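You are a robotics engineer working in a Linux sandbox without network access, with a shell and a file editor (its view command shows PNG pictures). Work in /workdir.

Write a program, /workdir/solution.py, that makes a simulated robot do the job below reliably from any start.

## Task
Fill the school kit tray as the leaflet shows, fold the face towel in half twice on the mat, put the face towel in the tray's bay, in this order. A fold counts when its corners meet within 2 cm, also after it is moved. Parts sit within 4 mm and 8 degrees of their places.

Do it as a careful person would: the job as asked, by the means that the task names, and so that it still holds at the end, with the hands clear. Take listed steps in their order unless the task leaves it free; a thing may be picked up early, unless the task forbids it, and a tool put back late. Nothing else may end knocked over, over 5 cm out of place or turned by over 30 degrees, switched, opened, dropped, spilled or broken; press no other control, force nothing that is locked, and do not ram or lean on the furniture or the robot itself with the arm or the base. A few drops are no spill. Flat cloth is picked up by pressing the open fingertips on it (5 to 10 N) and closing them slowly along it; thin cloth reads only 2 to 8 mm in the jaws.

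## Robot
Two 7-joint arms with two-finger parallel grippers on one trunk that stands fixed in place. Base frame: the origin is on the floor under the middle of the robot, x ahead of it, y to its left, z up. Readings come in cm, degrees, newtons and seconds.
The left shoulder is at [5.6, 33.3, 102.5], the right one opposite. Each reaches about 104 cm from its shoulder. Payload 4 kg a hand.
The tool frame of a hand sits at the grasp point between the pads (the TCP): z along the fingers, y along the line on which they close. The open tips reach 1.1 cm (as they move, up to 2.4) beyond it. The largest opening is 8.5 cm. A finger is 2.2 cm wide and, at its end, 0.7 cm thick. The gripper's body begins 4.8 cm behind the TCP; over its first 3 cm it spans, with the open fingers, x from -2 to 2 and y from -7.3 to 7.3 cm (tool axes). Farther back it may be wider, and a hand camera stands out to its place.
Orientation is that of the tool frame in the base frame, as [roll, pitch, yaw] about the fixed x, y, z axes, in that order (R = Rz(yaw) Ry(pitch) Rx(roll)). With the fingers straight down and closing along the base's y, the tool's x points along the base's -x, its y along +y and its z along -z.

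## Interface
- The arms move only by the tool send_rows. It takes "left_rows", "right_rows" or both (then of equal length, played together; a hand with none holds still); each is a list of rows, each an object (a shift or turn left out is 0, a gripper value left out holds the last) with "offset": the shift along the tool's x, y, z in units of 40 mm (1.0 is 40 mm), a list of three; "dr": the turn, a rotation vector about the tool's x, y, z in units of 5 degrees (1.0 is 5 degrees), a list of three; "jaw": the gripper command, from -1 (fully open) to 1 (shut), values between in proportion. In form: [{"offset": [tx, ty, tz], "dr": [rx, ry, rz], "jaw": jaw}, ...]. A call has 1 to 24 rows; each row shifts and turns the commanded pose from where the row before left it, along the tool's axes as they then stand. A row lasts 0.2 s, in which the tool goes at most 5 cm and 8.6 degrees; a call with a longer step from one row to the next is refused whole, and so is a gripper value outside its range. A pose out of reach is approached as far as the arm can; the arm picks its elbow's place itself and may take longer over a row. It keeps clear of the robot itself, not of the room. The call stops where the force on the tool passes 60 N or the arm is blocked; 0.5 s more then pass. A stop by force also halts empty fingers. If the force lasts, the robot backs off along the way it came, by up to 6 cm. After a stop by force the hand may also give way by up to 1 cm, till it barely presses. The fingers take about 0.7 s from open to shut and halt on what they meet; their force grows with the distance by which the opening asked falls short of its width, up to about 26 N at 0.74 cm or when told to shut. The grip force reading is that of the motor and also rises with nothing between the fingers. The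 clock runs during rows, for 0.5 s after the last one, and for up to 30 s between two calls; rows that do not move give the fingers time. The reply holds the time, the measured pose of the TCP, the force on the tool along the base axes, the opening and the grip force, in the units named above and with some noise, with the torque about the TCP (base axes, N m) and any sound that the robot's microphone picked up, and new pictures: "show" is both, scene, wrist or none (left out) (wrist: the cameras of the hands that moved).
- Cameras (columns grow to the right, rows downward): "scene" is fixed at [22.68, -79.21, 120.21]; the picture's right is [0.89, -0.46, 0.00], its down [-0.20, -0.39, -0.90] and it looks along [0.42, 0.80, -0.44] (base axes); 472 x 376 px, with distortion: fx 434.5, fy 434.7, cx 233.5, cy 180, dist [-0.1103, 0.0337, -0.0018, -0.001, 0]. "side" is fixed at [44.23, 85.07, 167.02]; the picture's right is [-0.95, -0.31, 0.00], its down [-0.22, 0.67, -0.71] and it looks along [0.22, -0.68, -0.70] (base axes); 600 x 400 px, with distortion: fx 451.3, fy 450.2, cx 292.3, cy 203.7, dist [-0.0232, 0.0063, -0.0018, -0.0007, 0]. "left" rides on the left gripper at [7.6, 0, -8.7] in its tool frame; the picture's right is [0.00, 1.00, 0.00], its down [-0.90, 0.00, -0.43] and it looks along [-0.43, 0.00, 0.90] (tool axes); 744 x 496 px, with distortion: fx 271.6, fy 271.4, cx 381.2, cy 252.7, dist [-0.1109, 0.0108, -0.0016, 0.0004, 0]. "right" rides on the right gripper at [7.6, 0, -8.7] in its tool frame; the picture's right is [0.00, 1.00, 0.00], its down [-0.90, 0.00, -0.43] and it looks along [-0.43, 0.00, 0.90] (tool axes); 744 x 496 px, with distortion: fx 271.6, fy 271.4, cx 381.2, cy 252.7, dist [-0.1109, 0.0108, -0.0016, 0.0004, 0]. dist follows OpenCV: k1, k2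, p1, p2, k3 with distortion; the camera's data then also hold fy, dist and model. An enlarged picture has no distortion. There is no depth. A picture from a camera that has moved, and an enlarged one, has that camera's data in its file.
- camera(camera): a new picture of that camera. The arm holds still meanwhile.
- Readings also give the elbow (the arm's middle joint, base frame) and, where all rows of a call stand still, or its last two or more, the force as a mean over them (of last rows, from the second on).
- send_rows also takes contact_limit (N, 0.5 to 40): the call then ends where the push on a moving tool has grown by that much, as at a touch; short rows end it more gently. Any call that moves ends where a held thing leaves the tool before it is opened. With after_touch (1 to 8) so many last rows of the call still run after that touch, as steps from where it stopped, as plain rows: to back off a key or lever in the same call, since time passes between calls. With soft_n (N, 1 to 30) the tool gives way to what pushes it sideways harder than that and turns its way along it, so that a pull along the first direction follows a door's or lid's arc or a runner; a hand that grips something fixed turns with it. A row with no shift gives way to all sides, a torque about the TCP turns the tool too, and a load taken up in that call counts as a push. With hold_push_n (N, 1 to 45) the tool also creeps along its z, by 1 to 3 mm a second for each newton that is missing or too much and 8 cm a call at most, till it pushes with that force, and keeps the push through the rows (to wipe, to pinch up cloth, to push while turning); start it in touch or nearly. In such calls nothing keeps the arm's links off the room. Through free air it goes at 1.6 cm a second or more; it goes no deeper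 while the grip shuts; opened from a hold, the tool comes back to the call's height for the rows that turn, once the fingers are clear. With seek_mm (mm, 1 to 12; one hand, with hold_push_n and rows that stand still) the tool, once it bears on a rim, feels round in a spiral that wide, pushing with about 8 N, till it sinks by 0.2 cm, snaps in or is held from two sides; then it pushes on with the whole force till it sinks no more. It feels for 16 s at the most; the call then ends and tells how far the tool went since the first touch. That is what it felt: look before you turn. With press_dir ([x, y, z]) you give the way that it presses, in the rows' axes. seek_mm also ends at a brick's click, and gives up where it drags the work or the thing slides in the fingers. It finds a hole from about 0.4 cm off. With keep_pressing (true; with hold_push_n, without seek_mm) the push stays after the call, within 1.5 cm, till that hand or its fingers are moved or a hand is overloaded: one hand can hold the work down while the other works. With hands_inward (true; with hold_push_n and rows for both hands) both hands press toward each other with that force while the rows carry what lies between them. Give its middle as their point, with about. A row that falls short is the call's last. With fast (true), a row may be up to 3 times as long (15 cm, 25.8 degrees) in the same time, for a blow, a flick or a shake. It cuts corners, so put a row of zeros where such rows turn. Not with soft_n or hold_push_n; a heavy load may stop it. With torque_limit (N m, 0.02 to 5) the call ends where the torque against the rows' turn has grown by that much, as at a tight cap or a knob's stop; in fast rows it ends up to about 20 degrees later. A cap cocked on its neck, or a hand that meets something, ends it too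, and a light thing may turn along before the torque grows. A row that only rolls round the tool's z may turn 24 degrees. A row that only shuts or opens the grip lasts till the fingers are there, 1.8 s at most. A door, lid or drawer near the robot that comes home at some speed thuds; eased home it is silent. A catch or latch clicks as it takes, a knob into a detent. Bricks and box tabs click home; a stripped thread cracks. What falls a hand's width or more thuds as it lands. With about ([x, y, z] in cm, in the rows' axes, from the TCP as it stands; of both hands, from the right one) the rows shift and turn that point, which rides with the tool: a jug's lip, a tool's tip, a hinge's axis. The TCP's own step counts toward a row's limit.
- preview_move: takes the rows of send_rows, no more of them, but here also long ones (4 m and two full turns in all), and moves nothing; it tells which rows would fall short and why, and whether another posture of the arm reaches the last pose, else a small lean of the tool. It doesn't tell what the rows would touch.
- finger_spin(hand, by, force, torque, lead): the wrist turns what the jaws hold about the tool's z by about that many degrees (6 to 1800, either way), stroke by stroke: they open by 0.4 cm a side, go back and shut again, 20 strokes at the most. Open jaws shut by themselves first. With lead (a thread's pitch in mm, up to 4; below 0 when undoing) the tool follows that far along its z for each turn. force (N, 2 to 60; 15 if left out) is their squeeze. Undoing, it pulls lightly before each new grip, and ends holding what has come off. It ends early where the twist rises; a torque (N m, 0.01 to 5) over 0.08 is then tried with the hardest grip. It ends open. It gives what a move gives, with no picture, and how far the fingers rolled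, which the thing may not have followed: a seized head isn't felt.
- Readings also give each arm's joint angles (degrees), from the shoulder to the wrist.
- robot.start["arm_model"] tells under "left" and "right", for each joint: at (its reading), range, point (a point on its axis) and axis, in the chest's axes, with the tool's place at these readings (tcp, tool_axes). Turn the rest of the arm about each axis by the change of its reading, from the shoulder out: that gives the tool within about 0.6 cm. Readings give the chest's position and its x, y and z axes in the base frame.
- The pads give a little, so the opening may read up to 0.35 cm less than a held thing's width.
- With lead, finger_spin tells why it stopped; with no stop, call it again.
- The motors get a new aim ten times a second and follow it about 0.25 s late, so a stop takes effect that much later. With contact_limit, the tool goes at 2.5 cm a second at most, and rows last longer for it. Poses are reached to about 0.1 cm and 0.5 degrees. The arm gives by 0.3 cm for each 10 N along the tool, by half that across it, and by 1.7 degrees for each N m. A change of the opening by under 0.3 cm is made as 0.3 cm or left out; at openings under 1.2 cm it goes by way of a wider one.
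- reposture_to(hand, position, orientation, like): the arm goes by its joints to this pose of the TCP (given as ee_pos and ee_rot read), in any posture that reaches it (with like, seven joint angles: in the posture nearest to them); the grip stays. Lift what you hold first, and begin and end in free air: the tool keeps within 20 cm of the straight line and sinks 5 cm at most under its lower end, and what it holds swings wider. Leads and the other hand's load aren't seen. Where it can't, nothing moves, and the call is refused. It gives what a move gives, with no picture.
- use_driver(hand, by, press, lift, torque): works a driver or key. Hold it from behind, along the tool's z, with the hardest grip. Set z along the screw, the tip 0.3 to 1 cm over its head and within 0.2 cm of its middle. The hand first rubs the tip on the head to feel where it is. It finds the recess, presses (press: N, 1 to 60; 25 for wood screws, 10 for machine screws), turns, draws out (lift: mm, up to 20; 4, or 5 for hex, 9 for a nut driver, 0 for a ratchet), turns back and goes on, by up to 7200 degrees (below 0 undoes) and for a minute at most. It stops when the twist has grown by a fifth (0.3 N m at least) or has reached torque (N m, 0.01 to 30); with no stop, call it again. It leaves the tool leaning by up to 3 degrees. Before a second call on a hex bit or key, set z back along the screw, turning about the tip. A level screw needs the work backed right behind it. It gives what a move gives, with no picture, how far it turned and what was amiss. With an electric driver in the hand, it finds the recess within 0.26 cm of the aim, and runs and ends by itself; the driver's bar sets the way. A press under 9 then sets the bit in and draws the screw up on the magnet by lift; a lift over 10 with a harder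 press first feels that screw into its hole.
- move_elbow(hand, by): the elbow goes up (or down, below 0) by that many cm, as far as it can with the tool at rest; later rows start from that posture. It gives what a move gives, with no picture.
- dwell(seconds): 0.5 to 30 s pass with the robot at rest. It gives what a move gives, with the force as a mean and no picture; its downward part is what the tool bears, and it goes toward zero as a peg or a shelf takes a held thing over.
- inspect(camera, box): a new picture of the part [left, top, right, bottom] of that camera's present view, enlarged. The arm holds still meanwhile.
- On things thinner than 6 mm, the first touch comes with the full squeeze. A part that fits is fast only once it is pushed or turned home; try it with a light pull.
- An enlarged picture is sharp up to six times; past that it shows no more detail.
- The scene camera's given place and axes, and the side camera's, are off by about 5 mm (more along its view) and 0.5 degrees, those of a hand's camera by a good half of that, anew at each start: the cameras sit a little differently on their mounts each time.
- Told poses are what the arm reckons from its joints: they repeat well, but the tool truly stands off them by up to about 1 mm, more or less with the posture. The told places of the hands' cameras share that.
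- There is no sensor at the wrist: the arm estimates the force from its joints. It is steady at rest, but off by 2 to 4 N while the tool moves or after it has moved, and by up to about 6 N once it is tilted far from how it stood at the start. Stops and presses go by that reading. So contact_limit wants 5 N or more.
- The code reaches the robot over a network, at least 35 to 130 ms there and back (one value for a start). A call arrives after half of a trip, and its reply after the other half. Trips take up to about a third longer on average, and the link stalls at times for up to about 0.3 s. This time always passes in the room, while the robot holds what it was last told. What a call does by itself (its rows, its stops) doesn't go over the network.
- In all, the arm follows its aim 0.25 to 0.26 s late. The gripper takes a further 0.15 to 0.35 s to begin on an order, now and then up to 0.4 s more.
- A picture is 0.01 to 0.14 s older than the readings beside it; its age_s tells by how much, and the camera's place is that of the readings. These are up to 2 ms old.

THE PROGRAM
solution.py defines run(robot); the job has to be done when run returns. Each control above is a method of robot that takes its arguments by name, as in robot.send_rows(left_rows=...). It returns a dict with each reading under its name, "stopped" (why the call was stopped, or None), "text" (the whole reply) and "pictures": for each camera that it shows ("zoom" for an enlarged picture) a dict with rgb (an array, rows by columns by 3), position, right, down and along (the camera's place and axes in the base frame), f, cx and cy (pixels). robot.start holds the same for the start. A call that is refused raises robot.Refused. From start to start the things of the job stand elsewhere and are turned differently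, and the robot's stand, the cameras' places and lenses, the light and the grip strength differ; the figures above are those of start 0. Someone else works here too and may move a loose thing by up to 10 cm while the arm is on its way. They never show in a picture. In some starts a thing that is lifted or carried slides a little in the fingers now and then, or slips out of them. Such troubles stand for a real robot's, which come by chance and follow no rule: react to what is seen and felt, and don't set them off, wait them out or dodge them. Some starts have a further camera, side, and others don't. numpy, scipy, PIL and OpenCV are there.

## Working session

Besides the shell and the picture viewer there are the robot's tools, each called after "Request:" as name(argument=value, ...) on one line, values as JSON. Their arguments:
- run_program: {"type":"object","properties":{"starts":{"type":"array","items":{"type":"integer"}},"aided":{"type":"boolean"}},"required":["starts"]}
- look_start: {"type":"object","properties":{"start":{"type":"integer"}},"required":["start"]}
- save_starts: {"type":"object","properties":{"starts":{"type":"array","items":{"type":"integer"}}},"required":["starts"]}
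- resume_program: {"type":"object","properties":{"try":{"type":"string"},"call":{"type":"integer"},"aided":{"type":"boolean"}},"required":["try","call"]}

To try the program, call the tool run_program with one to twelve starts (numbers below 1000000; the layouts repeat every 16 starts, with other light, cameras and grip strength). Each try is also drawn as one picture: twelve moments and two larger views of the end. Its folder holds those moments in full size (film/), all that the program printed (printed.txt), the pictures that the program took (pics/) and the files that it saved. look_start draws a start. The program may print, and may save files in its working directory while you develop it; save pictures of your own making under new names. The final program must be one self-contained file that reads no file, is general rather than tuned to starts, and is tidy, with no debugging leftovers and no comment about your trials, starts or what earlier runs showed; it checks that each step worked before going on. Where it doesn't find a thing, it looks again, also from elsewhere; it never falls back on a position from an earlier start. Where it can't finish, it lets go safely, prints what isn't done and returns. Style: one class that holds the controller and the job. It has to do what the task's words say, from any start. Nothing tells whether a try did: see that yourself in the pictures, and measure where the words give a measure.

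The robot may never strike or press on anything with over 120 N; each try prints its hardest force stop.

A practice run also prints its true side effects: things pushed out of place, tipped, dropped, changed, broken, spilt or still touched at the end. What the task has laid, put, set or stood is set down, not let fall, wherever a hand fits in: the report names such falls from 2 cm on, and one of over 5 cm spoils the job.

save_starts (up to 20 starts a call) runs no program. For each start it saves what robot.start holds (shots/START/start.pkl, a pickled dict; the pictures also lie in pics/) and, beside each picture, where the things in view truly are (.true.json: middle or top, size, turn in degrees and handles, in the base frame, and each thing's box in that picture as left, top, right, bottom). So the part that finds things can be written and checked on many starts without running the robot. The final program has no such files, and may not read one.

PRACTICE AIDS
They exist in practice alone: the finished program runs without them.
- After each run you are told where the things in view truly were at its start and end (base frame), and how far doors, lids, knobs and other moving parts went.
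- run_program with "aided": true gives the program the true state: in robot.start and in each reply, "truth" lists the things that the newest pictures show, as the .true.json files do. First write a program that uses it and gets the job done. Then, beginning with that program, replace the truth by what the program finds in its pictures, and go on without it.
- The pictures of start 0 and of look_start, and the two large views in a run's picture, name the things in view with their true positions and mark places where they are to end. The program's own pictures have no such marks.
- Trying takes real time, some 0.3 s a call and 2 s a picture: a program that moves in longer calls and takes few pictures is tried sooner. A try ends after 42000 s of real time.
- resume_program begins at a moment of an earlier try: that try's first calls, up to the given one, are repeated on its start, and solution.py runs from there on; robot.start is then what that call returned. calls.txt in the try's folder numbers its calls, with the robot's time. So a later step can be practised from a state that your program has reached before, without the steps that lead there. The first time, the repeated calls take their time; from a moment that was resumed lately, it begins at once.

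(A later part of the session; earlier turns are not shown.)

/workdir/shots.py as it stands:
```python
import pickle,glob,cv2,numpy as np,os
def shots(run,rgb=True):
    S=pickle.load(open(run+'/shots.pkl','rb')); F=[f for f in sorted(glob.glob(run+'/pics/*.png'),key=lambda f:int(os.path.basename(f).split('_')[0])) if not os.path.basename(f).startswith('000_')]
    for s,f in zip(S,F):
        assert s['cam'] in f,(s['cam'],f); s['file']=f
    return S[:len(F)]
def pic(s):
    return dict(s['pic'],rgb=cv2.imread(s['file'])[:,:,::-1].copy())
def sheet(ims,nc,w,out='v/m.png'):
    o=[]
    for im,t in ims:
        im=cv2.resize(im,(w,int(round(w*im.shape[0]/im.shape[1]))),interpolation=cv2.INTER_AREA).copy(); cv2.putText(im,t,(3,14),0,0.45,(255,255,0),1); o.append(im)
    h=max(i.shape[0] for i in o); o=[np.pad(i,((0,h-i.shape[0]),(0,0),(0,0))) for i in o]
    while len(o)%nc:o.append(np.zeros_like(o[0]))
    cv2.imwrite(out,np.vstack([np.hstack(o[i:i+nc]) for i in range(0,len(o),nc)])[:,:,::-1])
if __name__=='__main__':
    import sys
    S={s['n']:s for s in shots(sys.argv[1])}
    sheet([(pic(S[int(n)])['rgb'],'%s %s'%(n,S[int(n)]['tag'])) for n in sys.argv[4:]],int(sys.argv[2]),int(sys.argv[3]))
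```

Request:
run_program(starts=[344,345,346,347,348,349,350,351,354,358,359,361])

```text
start 344: the program ran to its end; ended at 685 s after 396 calls; force stops 0; side effects: none; picture: runs/056_start344/film.png
truly, at the start (base frame, cm): crayon box middle [63.8, 20.7, 77.7], turned 142.0 degrees; yellow squared notebook middle [71.6, 23.4, 80.6], turned -82.0 degrees; eraser middle [77.5, 32.2, 75.8], turned -125.0 degrees; pencil tube middle [57.6, 45.5, 78.0], turned 17.0 degrees; glue stick middle [64.4, 26.9, 77.2], turned -89.0 degrees; highlighter middle [61.2, 32.6, 77.5], turned -94.0 degrees; face towel middle [71.2, -1.7, 73.3], its own corners [[52.7, 10.5, 73.3], [58.9, -19.1, 73.4], [88.7, -13.4, 73.6], [82.5, 16.1, 73.6]], 100% lying open; mat top [71.6, 0.5, 73.0], turned -90.0 degrees; tray's bay top [65.6, -31.0, 73.4], turned -90.0 degrees; notebook stand middle [71.6, 23.4, 74.6], turned -82.0 degrees
truly, at the end (base frame, cm): crayon box middle [78.6, -25.3, 78.1], turned 90.0 degrees; yellow squared notebook middle [84.2, -30.9, 80.7], turned -90.0 degrees; eraser middle [83.9, -23.4, 76.2], turned -90.0 degrees; pencil tube middle [78.7, -33.1, 78.4], turned -13.0 degrees; glue stick middle [78.7, -38.2, 77.6], turned -75.0 degrees; highlighter middle [83.9, -38.5, 77.9], turned -97.0 degrees; face towel middle [66.0, -32.0, 74.7], its own corners [[58.1, -24.2, 74.2], [59.3, -24.2, 75.0], [59.5, -25.3, 76.1], [58.7, -24.9, 73.8]], 27% lying open; mat top [71.6, 0.5, 73.0], turned -90.0 degrees; tray's bay top [65.8, -31.1, 73.4], turned -90.0 degrees; left steel cupboard door middle [70.7, -78.8, 92.0], turned to 0.0 degrees (shut 0.0, open 105.0)
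truly, parts that move: left steel cupboard door turns from 0 (shut) to 105 (open) degrees: 0 at the start, 0 to 0 on the way, 0 at the end
Done: the tray is filled, and the towel lies folded in its bay.

start 345: the program ran to its end; ended at 647 s after 382 calls; force stops 0; side effects: none; picture: runs/056_start345/film.png
truly, at the start (base frame, cm): crayon box middle [29.1, 71.6, 77.7], turned -64.0 degrees; yellow squared notebook middle [47.2, 74.9, 80.6], turned -84.0 degrees; eraser middle [25.5, 65.9, 75.8], turned -77.0 degrees; pencil tube middle [42.6, 63.5, 78.0], turned 87.0 degrees; glue stick middle [34.9, 58.6, 77.2], turned -74.0 degrees; highlighter middle [22.2, 62.5, 77.5], turned -50.0 degrees; face towel middle [60.6, 45.9, 73.3], its own corners [[38.5, 44.1, 73.3], [61.5, 24.6, 73.4], [81.6, 47.3, 73.3], [58.6, 66.9, 73.6]], 100% lying open; mat top [57.4, 43.9, 73.0], turned -45.0 degrees; tray's bay top [75.4, 17.4, 73.4], turned -45.0 degrees; notebook stand middle [47.2, 74.9, 74.6], turned -84.0 degrees
truly, at the end (base frame, cm): crayon box middle [80.4, 30.3, 78.1], turned -45.0 degrees; yellow squared notebook middle [88.1, 30.3, 80.7], turned -45.0 degrees; eraser middle [82.6, 35.3, 76.2], turned -45.0 degrees; pencil tube middle [85.8, 24.9, 78.4], turned 127.0 degrees; glue stick middle [89.4, 21.4, 77.6], turned -29.0 degrees; highlighter middle [93.2, 24.7, 77.9], turned -108.0 degrees; face towel middle [75.8, 16.1, 74.6], its own corners [[66.1, 16.4, 75.9], [65.7, 17.0, 75.0], [65.4, 16.5, 74.4], [65.4, 16.5, 73.8]], 26% lying open; mat top [57.4, 43.9, 73.0], turned -45.0 degrees; tray's bay top [75.2, 17.1, 73.4], turned -45.0 degrees; notebook stand middle [47.2, 74.9, 74.6], turned -84.0 degrees
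truly, parts that move: left steel cupboard door turns from 0 (shut) to 105 (open) degrees: 0 at the start, 0 to 0 on the way, 0 at the end
Done: the tray is filled, and the towel lies folded in its bay.

start 346: the program ran to its end; ended at 712 s after 416 calls; force stops 0; side effects: none; picture: runs/056_start346/film.png
truly, at the start (base frame, cm): crayon box middle [61.7, 32.2, 77.7], turned -85.0 degrees; yellow squared notebook middle [77.4, 20.4, 80.6], turned -113.0 degrees; eraser middle [71.9, 36.0, 75.8], turned -119.0 degrees; pencil tube middle [66.2, 23.7, 78.0], turned -22.0 degrees; glue stick middle [55.7, 17.4, 77.2], turned -90.0 degrees; highlighter middle [67.0, 36.2, 77.5], turned -79.0 degrees; face towel middle [70.7, -7.5, 73.3], its own corners [[56.2, 9.3, 73.3], [54.0, -20.9, 73.4], [84.3, -23.6, 73.3], [86.4, 6.5, 73.6]], 100% lying open; mat top [71.6, -4.5, 73.0], turned -90.0 degrees; tray's bay top [65.6, -36.0, 73.4], turned -90.0 degrees; notebook stand middle [77.4, 20.4, 74.6], turned -113.0 degrees; kit tray middle [70.6, -36.0, 74.7], turned -90.0 degrees
truly, at the end (base frame, cm): crayon box middle [78.6, -30.4, 78.1], turned -90.0 degrees; yellow squared notebook middle [84.1, -36.0, 80.7], turned -90.0 degrees; eraser middle [83.8, -28.5, 76.2], turned -90.0 degrees; pencil tube middle [78.7, -38.2, 78.4], turned -21.0 degrees; glue stick middle [78.6, -43.3, 77.6], turned -74.0 degrees; highlighter middle [83.8, -43.6, 77.9], turned 9.0 degrees; face towel middle [66.2, -37.1, 74.7], its own corners [[58.8, -29.2, 74.3], [58.9, -30.0, 74.9], [59.3, -30.0, 75.9], [59.3, -29.4, 73.8]], 26% lying open; mat top [71.6, -4.5, 73.0], turned -90.0 degrees; tray's bay top [65.7, -36.1, 73.4], turned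 -90.0 degrees; left steel cupboard door middle [70.7, -83.8, 92.0], turned to 0.0 degrees (shut 0.0, open 105.0); tall riser middle [18.0, 80.5, 79.0], turned 0.0 degrees; kit tray middle [70.7, -36.1, 74.7], turned -90.0 degrees
truly, parts that move: left steel cupboard door turns from 0 (shut) to 105 (open) degrees: 0 at the start, 0 to 0 on the way, 0 at the end
Done: the tray is filled, and the towel lies folded in its bay.

start 347: the program ran to its end; ended at 744 s after 441 calls; force stops 0; side effects: none; picture: runs/056_start347/film.png
truly, at the start (base frame, cm): crayon box middle [64.8, 43.5, 77.7], turned -84.0 degrees; yellow squared notebook middle [70.9, 23.9, 80.6], turned -81.0 degrees; eraser middle [71.4, 41.3, 75.8], turned -68.0 degrees; pencil tube middle [74.0, 34.9, 78.0], turned -160.0 degrees; glue stick middle [58.8, 29.3, 77.2], turned -101.0 degrees; highlighter middle [59.7, 38.6, 77.5], turned -55.0 degrees; face towel middle [73.8, 0.2, 73.4], its own corners [[57.4, 15.0, 73.3], [59.1, -15.1, 73.4], [88.8, -14.1, 75.0], [87.5, 16.1, 74.1]], 100% lying open; mat top [71.6, 0.5, 73.0], turned -90.0 degrees; tray's bay top [65.6, -31.0, 73.4], turned -90.0 degrees; tall riser middle [18.0, 85.5, 79.0], turned 0.0 degrees; purple notebook pack middle [17.5, 93.5, 83.9], turned 0.0 degrees; blue notebook pack middle [17.5, 99.5, 83.9], turned 0.0 degrees; tall riser middle [4.0, 85.5, 79.0], turned 0.0 degrees
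truly, at the end (base frame, cm): crayon box middle [78.5, -25.8, 78.1], turned 90.0 degrees; yellow squared notebook middle [84.0, -31.6, 80.7], turned -90.0 degrees; eraser middle [83.8, -23.9, 76.2], turned -90.0 degrees; pencil tube middle [78.5, -33.6, 78.4], turned -162.0 degrees; glue stick middle [78.5, -38.7, 77.6], turned -96.0 degrees; highlighter middle [83.7, -39.1, 77.9], turned -82.0 degrees; face towel middle [66.4, -32.1, 74.7], its own corners [[58.9, -24.8, 74.3], [59.0, -25.2, 74.9], [59.4, -24.8, 75.7], [59.2, -24.6, 73.8]], 27% lying open; mat top [71.6, 0.5, 73.0], turned -90.0 degrees; tray's bay top [65.7, -31.4, 73.4], turned -90.0 degrees; left steel cupboard door middle [70.7, -78.8, 92.0], turned to 0.0 degrees (shut 0.0, open 105.0)
truly, parts that move: left steel cupboard door turns from 0 (shut) to 105 (open) degrees: 0 at the start, 0 to 0 on the way, 0 at the end
Done: the tray is filled, and the towel lies folded in its bay.

start 348: the program ran to its end; ended at 715 s after 416 calls; force stops 0; side effects: none; picture: runs/056_start348/film.png
truly, at the start (base frame, cm): crayon box middle [66.8, 23.2, 77.7], turned 68.0 degrees; yellow squared notebook middle [75.9, 25.9, 80.6], turned -115.0 degrees; eraser middle [63.4, 36.8, 75.8], turned -85.0 degrees; pencil tube middle [58.8, 42.2, 78.0], turned -66.0 degrees; glue stick middle [56.4, 29.7, 77.2], turned -64.0 degrees; highlighter middle [62.0, 30.0, 77.5], turned -89.0 degrees; face towel middle [70.7, 3.0, 73.3], its own corners [[54.2, 17.8, 73.3], [55.9, -12.4, 73.4], [86.3, -11.2, 73.3], [84.5, 18.9, 73.6]], 100% lying open; mat top [71.6, 0.5, 73.0], turned -90.0 degrees; tray's bay top [65.6, -31.0, 73.4], turned -90.0 degrees; notebook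 stand middle [75.9, 25.9, 74.6], turned -115.0 degrees; kit tray middle [70.6, -31.0, 74.7], turned -90.0 degrees
truly, at the end (base frame, cm): crayon box middle [78.8, -25.3, 78.1], turned -89.0 degrees; yellow squared notebook middle [84.3, -30.7, 80.7], turned -90.0 degrees; eraser middle [83.9, -23.4, 76.2], turned -90.0 degrees; pencil tube middle [79.0, -32.7, 78.4], turned -91.0 degrees; glue stick middle [79.0, -37.9, 77.6], turned -54.0 degrees; highlighter middle [84.0, -38.2, 77.9], turned -71.0 degrees; face towel middle [66.4, -31.5, 74.6], its own corners [[58.7, -24.1, 74.4], [59.0, -24.6, 74.9], [59.9, -24.4, 75.9], [59.1, -24.1, 73.8]], 27% lying open; mat top [71.6, 0.5, 73.0], turned -90.0 degrees; tray's bay top [65.9, -30.9, 73.4], turned -90.0 degrees; left steel cupboard door middle [70.7, -78.8, 92.0], turned to 0.0 degrees (shut 0.0, open 105.0)
truly, parts that move: left steel cupboard door turns from 0 (shut) to 105 (open) degrees: 0 at the start, 0 to 0 on the way, 0 at the end
Done: the tray is filled, and the towel lies folded in its bay.

start 349: the program ran to its end; ended at 682 s after 396 calls; force stops 0; side effects: none; picture: runs/056_start349/film.png
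truly, at the start (base frame, cm): crayon box middle [59.8, 51.5, 77.7], turned 126.0 degrees; yellow squared notebook middle [75.4, 35.7, 80.6], turned -59.0 degrees; eraser middle [64.2, 35.3, 75.8], turned -108.0 degrees; pencil tube middle [76.8, 47.1, 78.0], turned -54.0 degrees; glue stick middle [61.4, 27.9, 77.2], turned -107.0 degrees; highlighter middle [70.8, 48.4, 77.5], turned -125.0 degrees; face towel middle [69.4, 4.6, 73.3], its own corners [[53.5, 20.1, 73.3], [54.0, -10.1, 73.4], [84.3, -10.3, 73.3], [83.9, 19.9, 73.6]], 100% lying open; mat top [71.6, 5.5, 73.0], turned -90.0 degrees; tray's bay top [65.6, -26.0, 73.4], turned -90.0 degrees; tall riser middle [18.0, 90.5, 79.0], turned 0.0 degrees
truly, at the end (base frame, cm): crayon box middle [78.7, -20.5, 78.1], turned 90.0 degrees; yellow squared notebook middle [84.1, -26.1, 80.7], turned -90.0 degrees; eraser middle [83.8, -18.7, 76.2], turned -90.0 degrees; pencil tube middle [78.7, -28.3, 78.4], turned -76.0 degrees; glue stick middle [78.6, -33.2, 77.6], turned -98.0 degrees; highlighter middle [83.8, -33.6, 77.9], turned -65.0 degrees; face towel middle [66.1, -27.0, 74.7], its own corners [[58.7, -19.9, 74.3], [58.4, -20.2, 74.8], [58.9, -19.8, 75.7], [59.0, -19.6, 73.8]], 27% lying open; mat top [71.6, 5.5, 73.0], turned -90.0 degrees; tray's bay top [65.7, -26.1, 73.4], turned -90.0 degrees; left steel cupboard door middle [70.7, -73.8, 92.0], turned to 0.0 degrees (shut 0.0, open 105.0); notebook stand middle [75.5, 35.7, 74.6], turned -59.0 degrees
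truly, parts that move: left steel cupboard door turns from 0 (shut) to 105 (open) degrees: 0 at the start, 0 to 0 on the way, 0 at the end
Done: the tray is filled, and the towel lies folded in its bay.

start 350: the program ran to its end; ended at 677 s after 403 calls; force stops 0; side effects: none; picture: runs/056_start350/film.png
truly, at the start (base frame, cm): crayon box middle [57.0, 25.9, 77.7], turned -162.0 degrees; yellow squared notebook middle [79.3, 32.8, 80.6], turned -64.0 degrees; eraser middle [73.0, 45.2, 75.8], turned -72.0 degrees; pencil tube middle [63.9, 51.0, 78.0], turned -29.0 degrees; glue stick middle [66.5, 29.3, 77.2], turned -67.0 degrees; highlighter middle [66.7, 40.0, 77.5], turned -84.0 degrees; face towel middle [74.3, 2.7, 73.3], its own corners [[58.0, 17.8, 73.3], [59.2, -12.4, 73.4], [89.6, -11.8, 73.3], [88.4, 18.4, 73.6]], 100% lying open; mat top [71.6, 5.5, 73.0], turned -90.0 degrees; tray's bay top [65.6, -26.0, 73.4], turned -90.0 degrees; notebook stand middle [79.3, 32.8, 74.6], turned -64.0 degrees; kit tray middle [70.6, -26.0, 74.7], turned -90.0 degrees
truly, at the end (base frame, cm): crayon box middle [78.7, -20.7, 78.1], turned 90.0 degrees; yellow squared notebook middle [84.1, -26.3, 80.7], turned -90.0 degrees; eraser middle [83.8, -18.8, 76.2], turned -90.0 degrees; pencil tube middle [78.7, -28.5, 78.4], turned -130.0 degrees; glue stick middle [78.7, -33.4, 77.6], turned -51.0 degrees; highlighter middle [83.9, -33.7, 77.9], turned -20.0 degrees; face towel middle [65.6, -27.2, 74.7], its own corners [[58.7, -19.4, 74.3], [58.9, -20.0, 74.9], [59.2, -19.6, 75.8], [59.0, -19.2, 73.8]], 27% lying open; mat top [71.6, 5.5, 73.0], turned -90.0 degrees; tray's bay top [65.8, -26.4, 73.4], turned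 -90.0 degrees; left steel cupboard door middle [70.7, -73.8, 92.0], turned to 0.0 degrees (shut 0.0, open 105.0)
truly, parts that move: left steel cupboard door turns from 0 (shut) to 105 (open) degrees: 0 at the start, 0 to 0 on the way, 0 at the end
Done: the tray is filled, and the towel lies folded in its bay.

start 351: the program ran to its end; ended at 973 s after 600 calls; force stops 0; side effects: none; picture: runs/056_start351/film.png
truly, at the start (base frame, cm): crayon box middle [63.8, 20.9, 77.7], turned -89.0 degrees; yellow squared notebook middle [72.1, 29.7, 80.6], turned -86.0 degrees; eraser middle [56.1, 22.9, 75.8], turned -94.0 degrees; pencil tube middle [72.7, 39.7, 78.0], turned -176.0 degrees; glue stick middle [62.4, 30.4, 77.2], turned -57.0 degrees; highlighter middle [67.0, 26.9, 77.5], turned -105.0 degrees; face towel middle [73.0, 3.7, 73.3], its own corners [[56.8, 18.5, 73.3], [58.3, -11.5, 73.4], [88.6, -10.5, 73.3], [86.3, 19.6, 73.6]], 100% lying open; mat top [71.6, 0.5, 73.0], turned -90.0 degrees; tray's bay top [65.6, -31.0, 73.4], turned -90.0 degrees; kit tray middle [70.6, -31.0, 74.7], turned -90.0 degrees; notebook stand middle [72.1, 29.7, 74.6], turned -86.0 degrees
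truly, at the end (base frame, cm): crayon box middle [78.7, -25.5, 78.1], turned -90.0 degrees; yellow squared notebook middle [84.2, -31.1, 80.7], turned -90.0 degrees; eraser middle [84.0, -23.5, 76.2], turned -90.0 degrees; pencil tube middle [78.8, -33.1, 78.4], turned 178.0 degrees; glue stick middle [78.7, -38.3, 77.6], turned -46.0 degrees; highlighter middle [83.9, -38.7, 77.9], turned -117.0 degrees; face towel middle [66.1, -31.7, 74.6], its own corners [[58.4, -24.1, 74.4], [58.9, -24.4, 75.4], [59.5, -24.7, 75.9], [59.0, -24.1, 73.8]], 26% lying open; mat top [71.6, 0.5, 73.0], turned -90.0 degrees; tray's bay top [65.9, -31.1, 73.4], turned -90.0 degrees; left steel cupboard door middle [70.7, -78.8, 92.0], turned to 0.0 degrees (shut 0.0, open 105.0); notebook stand middle [72.1, 29.7, 74.6], turned -85.0 degrees
truly, parts that move: left steel cupboard door turns from 0 (shut) to 105 (open) degrees: 0 at the start, 0 to 0 on the way, 0 at the end
Done: the tray is filled, and the towel lies folded in its bay.

start 354: the program ran to its end; ended at 742 s after 425 calls; force stops 0; side effects: none; picture: runs/056_start354/film.png
truly, at the start (base frame, cm): crayon box middle [32.7, 72.0, 77.7], turned 179.0 degrees; yellow squared notebook middle [51.5, 68.9, 80.6], turned -42.0 degrees; eraser middle [28.1, 68.3, 75.8], turned -66.0 degrees; pencil tube middle [36.0, 51.7, 78.0], turned -53.0 degrees; glue stick middle [25.9, 58.4, 77.2], turned -82.0 degrees; highlighter middle [30.2, 62.4, 77.5], turned -19.0 degrees; face towel middle [55.1, 44.1, 73.3], its own corners [[32.9, 43.3, 73.3], [55.1, 22.8, 73.4], [76.1, 44.7, 73.3], [53.8, 64.8, 74.0]], 100% lying open; mat top [57.4, 43.9, 73.0], turned -45.0 degrees; tray's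 bay top [75.4, 17.4, 73.4], turned -45.0 degrees; notebook stand middle [51.5, 68.9, 74.6], turned -42.0 degrees
truly, at the end (base frame, cm): crayon box middle [80.6, 30.4, 78.1], turned 135.0 degrees; yellow squared notebook middle [88.4, 30.2, 80.7], turned -46.0 degrees; eraser middle [83.0, 35.3, 76.2], turned -46.0 degrees; pencil tube middle [86.1, 24.8, 78.4], turned -139.0 degrees; glue stick middle [89.7, 21.1, 77.6], turned 162.0 degrees; highlighter middle [93.5, 24.6, 77.9], turned 18.0 degrees; face towel middle [76.4, 15.7, 74.8], its own corners [[66.7, 14.1, 75.1], [66.5, 17.9, 75.1], [66.6, 15.0, 74.7], [66.3, 15.5, 74.1]], 26% lying open; mat top [57.4, 43.9, 73.0], turned -45.0 degrees; tray's bay top [75.4, 17.2, 73.4], turned -46.0 degrees; notebook stand middle [51.5, 68.9, 74.6], turned -42.0 degrees; leaflet middle [81.2, 61.7, 86.3], turned -39.0 degrees
truly, parts that move: left steel cupboard door turns from 0 (shut) to 105 (open) degrees: 0 at the start, 0 to 0 on the way, 0 at the end
Done: the tray is filled, and the towel lies folded in its bay.

start 358: the program ran to its end; ended at 517 s after 263 calls; force stops 0; side effects: none; picture: runs/056_start358/film.png
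truly, at the start (base frame, cm): crayon box middle [53.0, 69.4, 77.7], turned 141.0 degrees; yellow squared notebook middle [40.2, 57.6, 80.6], turned -25.0 degrees; eraser middle [37.1, 71.1, 75.8], turned -19.0 degrees; pencil tube middle [18.7, 75.2, 78.0], turned 155.0 degrees; glue stick middle [27.8, 58.9, 77.2], turned -82.0 degrees; highlighter middle [26.6, 66.8, 77.5], turned -57.0 degrees; face towel middle [58.3, 46.1, 73.3], its own corners [[36.2, 46.6, 73.3], [57.2, 24.9, 73.4], [79.4, 45.5, 73.3], [58.5, 67.2, 73.6]], 100% lying open; mat top [57.4, 43.9, 73.0], turned -45.0 degrees; tray's bay top [75.4, 17.4, 73.4], turned -45.0 degrees; notebook stand middle [40.2, 57.6, 74.6], turned -25.0 degrees
truly, at the end (base frame, cm): crayon box middle [53.0, 69.4, 77.7], turned 141.0 degrees; yellow squared notebook middle [88.4, 30.5, 80.7], turned -45.0 degrees; eraser middle [82.8, 35.6, 76.2], turned -45.0 degrees; pencil tube middle [18.7, 75.2, 78.0], turned 155.0 degrees; glue stick middle [27.8, 58.9, 77.2], turned -82.0 degrees; highlighter middle [84.2, 15.8, 74.2], turned -63.0 degrees; face towel middle [58.3, 46.1, 73.3], its own corners [[36.2, 46.6, 73.3], [57.2, 24.9, 73.4], [79.4, 45.5, 73.3], [58.5, 67.2, 73.6]], 100% lying open; mat top [57.4, 43.9, 73.0], turned -45.0 degrees; tray's bay top [75.4, 17.5, 73.4], turned -45.0 degrees; notebook stand middle [40.2, 57.7, 74.6], turned -25.0 degrees; leaflet middle [81.9, 58.3, 86.3], turned -50.0 degrees
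truly, parts that move: left steel cupboard door turns from 0 (shut) to 105 (open) degrees: 0 at the start, 0 to 0 on the way, 0 at the end
Not done: fill the tray; fold the towel; put the towel in the bay (the hand met something on its way to the highlighter).

start 359: the program ran to its end; ended at 559 s after 337 calls; force stops 0; side effects: none; picture: runs/056_start359/film.png
truly, at the start (base frame, cm): crayon box middle [37.3, 51.1, 77.7], turned 96.0 degrees; yellow squared notebook middle [45.6, 67.7, 80.6], turned -8.0 degrees; eraser middle [30.1, 75.1, 75.8], turned -47.0 degrees; pencil tube middle [32.7, 61.6, 78.0], turned -121.0 degrees; glue stick middle [24.0, 54.2, 77.2], turned -35.0 degrees; highlighter middle [25.8, 71.3, 77.5], turned -47.0 degrees; face towel middle [58.2, 41.9, 73.3], its own corners [[36.3, 39.0, 73.3], [60.3, 20.6, 73.4], [79.2, 44.4, 73.3], [55.2, 62.7, 73.6]], 100% lying open; mat top [57.3, 43.9, 73.0], turned -45.0 degrees; tray's bay top [75.4, 17.4, 73.4], turned -45.0 degrees; notebook stand middle [45.6, 67.7, 74.6], turned -8.0 degrees
truly, at the end (base frame, cm): crayon box middle [80.6, 30.6, 78.1], turned 135.0 degrees; yellow squared notebook middle [88.2, 30.4, 80.7], turned -45.0 degrees; eraser middle [82.7, 35.6, 76.2], turned -45.0 degrees; pencil tube middle [85.9, 25.1, 78.4], turned -178.0 degrees; glue stick middle [89.5, 21.4, 77.6], turned -167.0 degrees; highlighter middle [93.3, 24.9, 77.9], turned -162.0 degrees; face towel middle [75.9, 16.7, 74.8], its own corners [[66.6, 16.4, 75.9], [66.5, 17.4, 75.4], [65.8, 17.4, 74.8], [65.7, 17.5, 74.1]], 26% lying open; mat top [57.3, 43.9, 73.0], turned -45.0 degrees; tray's bay top [75.3, 17.4, 73.4], turned -45.0 degrees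; notebook stand middle [45.6, 67.8, 74.6], turned -8.0 degrees; leaflet middle [78.9, 60.8, 86.3], turned -46.0 degrees
truly, parts that move: left steel cupboard door turns from 0 (shut) to 105 (open) degrees: 0 at the start, 0 to 0 on the way, 0 at the end
Done: the tray is filled, and the towel lies folded in its bay.

start 361: the program ran to its end; ended at 653 s after 384 calls; force stops 0; side effects: none; picture: runs/056_start361/film.png
truly, at the start (base frame, cm): crayon box middle [29.1, 71.6, 77.7], turned -64.0 degrees; yellow squared notebook middle [47.2, 74.9, 80.6], turned -84.0 degrees; eraser middle [25.5, 65.9, 75.8], turned -77.0 degrees; pencil tube middle [42.6, 63.5, 78.0], turned 87.0 degrees; glue stick middle [34.9, 58.6, 77.2], turned -74.0 degrees; highlighter middle [22.2, 62.5, 77.5], turned -50.0 degrees; face towel middle [60.6, 45.9, 73.3], its own corners [[38.5, 44.1, 73.3], [61.5, 24.6, 73.4], [81.6, 47.3, 73.3], [58.6, 66.9, 73.6]], 100% lying open; mat top [57.4, 43.9, 73.0], turned -45.0 degrees; tray's bay top [75.4, 17.4, 73.4], turned -45.0 degrees; notebook stand middle [47.2, 74.9, 74.6], turned -84.0 degrees
truly, at the end (base frame, cm): crayon box middle [80.5, 30.5, 78.1], turned -45.0 degrees; yellow squared notebook middle [88.2, 30.3, 80.7], turned -45.0 degrees; eraser middle [82.7, 35.4, 76.2], turned -45.0 degrees; pencil tube middle [85.9, 25.1, 78.4], turned 126.0 degrees; glue stick middle [89.5, 21.5, 77.6], turned -140.0 degrees; highlighter middle [93.3, 24.8, 77.9], turned -18.0 degrees; face towel middle [76.1, 16.2, 74.6], its own corners [[66.4, 16.2, 75.8], [66.0, 17.2, 75.0], [65.8, 16.9, 74.4], [65.7, 16.9, 73.8]], 25% lying open; mat top [57.4, 43.9, 73.0], turned -45.0 degrees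; tray's bay top [75.3, 17.2, 73.4], turned -45.0 degrees; notebook stand middle [47.2, 74.9, 74.6], turned -84.0 degrees
truly, parts that move: left steel cupboard door turns from 0 (shut) to 105 (open) degrees: 0 at the start, 0 to 0 on the way, 0 at the end
Done: the tray is filled, and the towel lies folded in its bay.
```

```bash
cd /workdir; ls runs/056_start354/pics | tail -22 | tr '\n' ' '; echo; tail -5 runs/056_start354/calls.txt | cut -c1-300; ls runs/056_start358/pics | grep png | tail -50 | tr '\n' ' '; wc -l runs/056_start358/calls.txt
```

```text
413_left.json 413_left.png 420_left.json 420_left.png 424_left.json 424_left.png 427_left.json 427_left.png 434_left.json 434_left.png 436_left.json 436_left.png 442_left.json 442_left.png 445_zoom.json 445_zoom.png 449_left.json 449_left.png 458_left.json 458_left.png 473_right.json 473_right.png 
421 731.0 s send_rows
422 736.0 s send_rows
423 737.1 s dwell
424 737.3 s camera
425 741.6 s send_rows
050_zoom.png 054_left.png 056_zoom.png 068_zoom.png 070_zoom.png 077_zoom.png 079_zoom.png 086_zoom.png 088_zoom.png 094_left.png 096_zoom.png 107_zoom.png 109_zoom.png 115_zoom.png 117_zoom.png 124_zoom.png 126_zoom.png 132_left.png 134_zoom.png 146_zoom.png 148_zoom.png 157_left.png 160_zoom.png 171_zoom.png 174_right.png 179_zoom.png 182_zoom.png 185_zoom.png 190_right.png 192_zoom.png 200_zoom.png 206_left.png 208_zoom.png 218_zoom.png 223_left.png 225_zoom.png 234_zoom.png 237_right.png 239_zoom.png 247_zoom.png 253_left.png 255_zoom.png 265_zoom.png 269_left.png 271_zoom.png 280_zoom.png 283_right.png 285_zoom.png 294_zoom.png 304_zoom.png 263 runs/056_start358/calls.txt
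```

View /workdir/runs/056_start358/film.png

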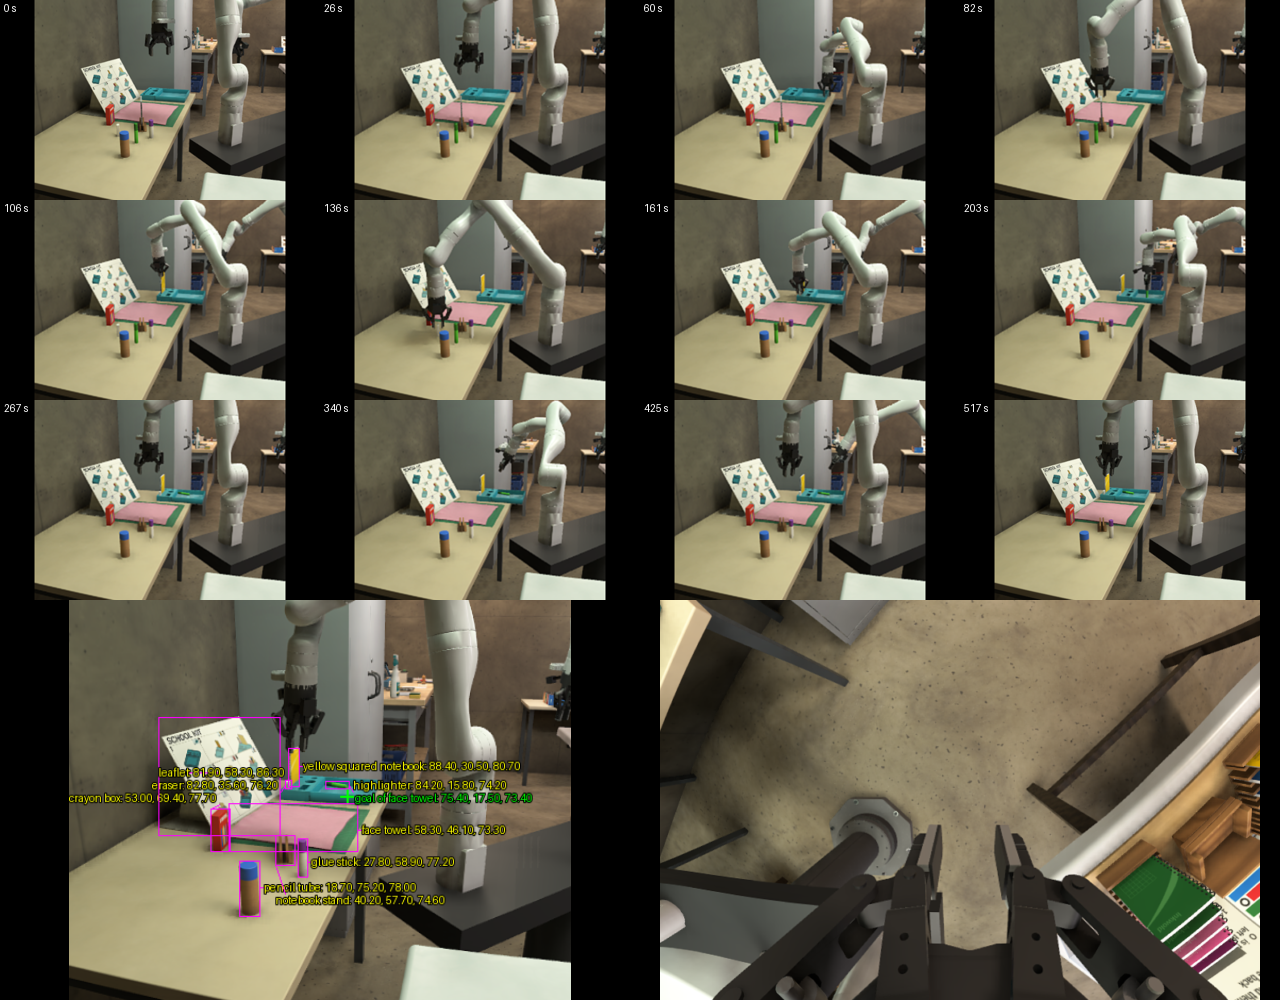

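```bash
cd /workdir && cat > pp.py <<'E'
import sys,glob,cv2
from shots import sheet
# pp.py ncols width rundir n n n ...
d=sys.argv[3]; ims=[]
for n in sys.argv[4:]:
    f=glob.glob('%s/pics/%03d_*.png'%(d,int(n)))[0]; ims.append((cv2.imread(f)[:,:,::-1].copy(),f.split('/')[-1]))
sheet(ims,int(sys.argv[1]),int(sys.argv[2]))
E
python pp.py 4 440 runs/056_start358 146 148 157 179 182 185 190 192 206 208 253 283
```

```text
(no output)
```

View /workdir/v/m.png

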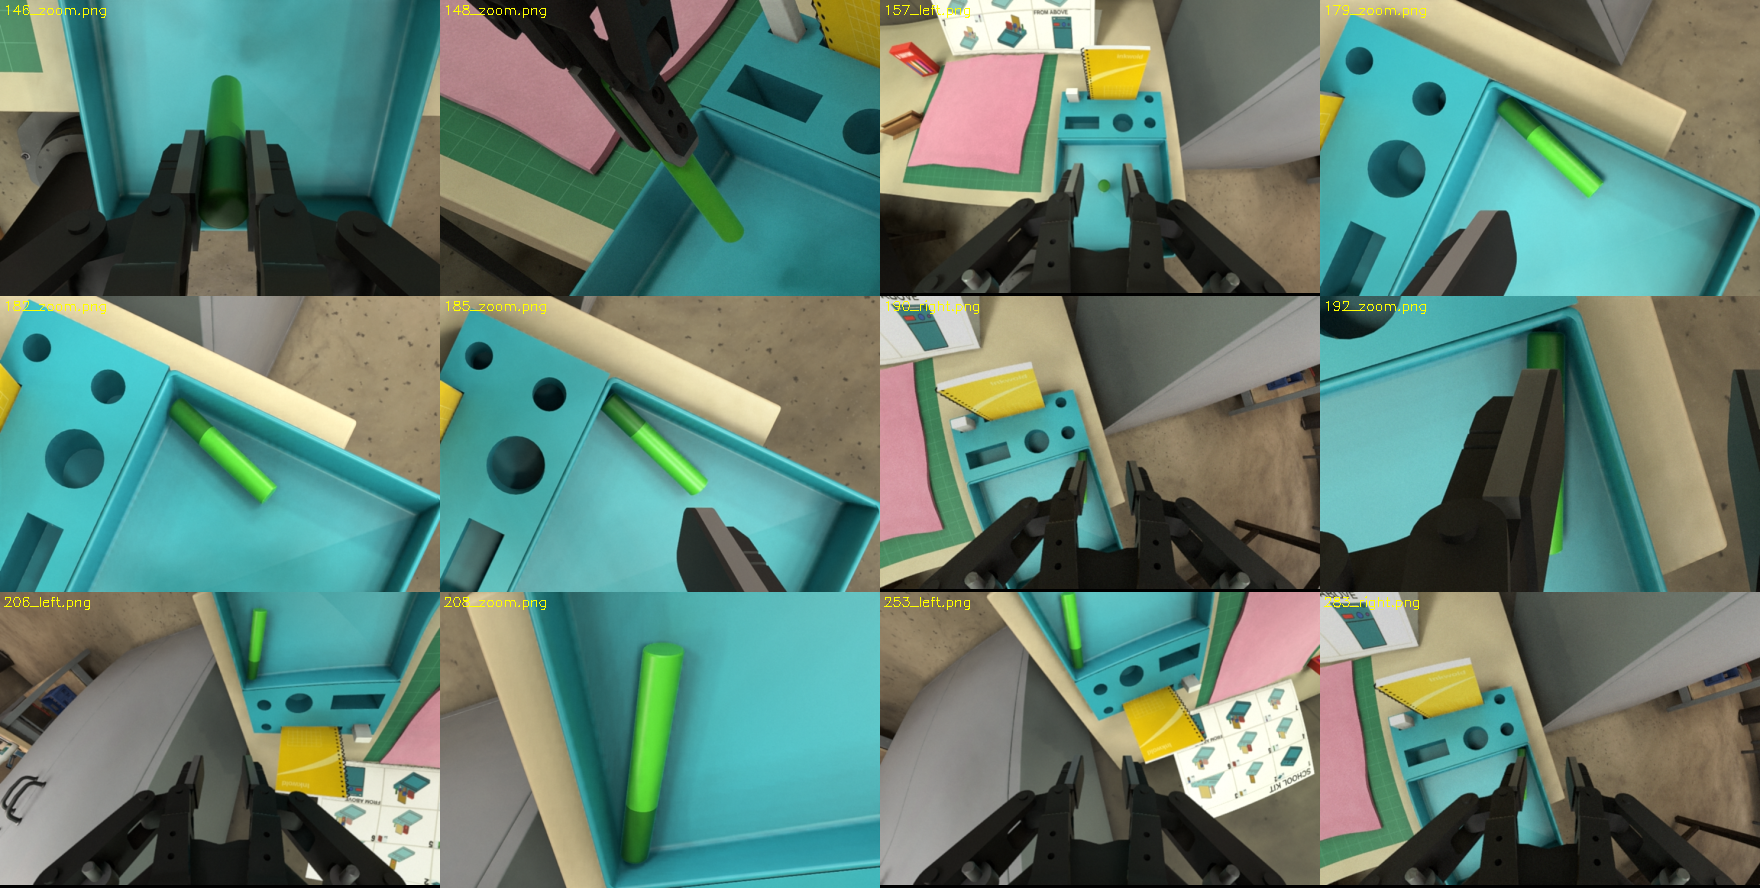

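```bash
cd /workdir && python pp.py 3 440 runs/056_start358 160 171 174; sed -n 122,160p runs/056_start358/calls.txt | tr '\n' ';'; ls runs/056_start358/film; cat runs/056_start358/pics/157_left.json | head -c 900
```

```text
122 199.8 s inspect;123 201.4 s send_rows;124 202.9 s send_rows;125 204.1 s send_rows;126 205.2 s send_rows;127 208.7 s send_rows;128 211.9 s send_rows;129 212.9 s dwell;130 213.2 s camera;131 214.2 s dwell;132 214.3 s inspect;133 215.1 s send_rows;134 218.3 s send_rows;135 220.4 s send_rows;136 222.2 s send_rows;137 223.1 s send_rows;138 225.0 s send_rows;139 229.0 s send_rows;140 233.4 s send_rows;141 234.4 s dwell;142 234.4 s inspect;143 236.4 s send_rows;144 237.4 s dwell;145 237.5 s camera;146 243.4 s send_rows;147 248.3 s send_rows;148 249.4 s dwell;149 249.4 s inspect;150 251.6 s send_rows;151 252.6 s dwell;152 252.7 s inspect;153 254.8 s send_rows;154 255.9 s dwell;155 255.9 s inspect;156 267.1 s send_rows;157 271.7 s send_rows;158 272.7 s dwell;159 272.8 s camera;160 273.8 s dwell;00_0s.png
01_26s.png
02_60s.png
03_82s.png
04_106s.png
05_136s.png
06_161s.png
07_203s.png
08_267s.png
09_340s.png
10_425s.png
11_517s.png
{"position": [66.37, 10.62, 103.52], "right": [0.7054, -0.7088, 0.0022], "down": [-0.6794, -0.677, -0.283], "along": [0.2021, 0.198, -0.9591], "f": 271.6, "cx": 381.2, "cy": 252.7, "fy": 271.4, "dist": [-0.1109, 0.0108, -0.0016, 0.0004, 0], "model": "radial", "age_s": 0.032}
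```

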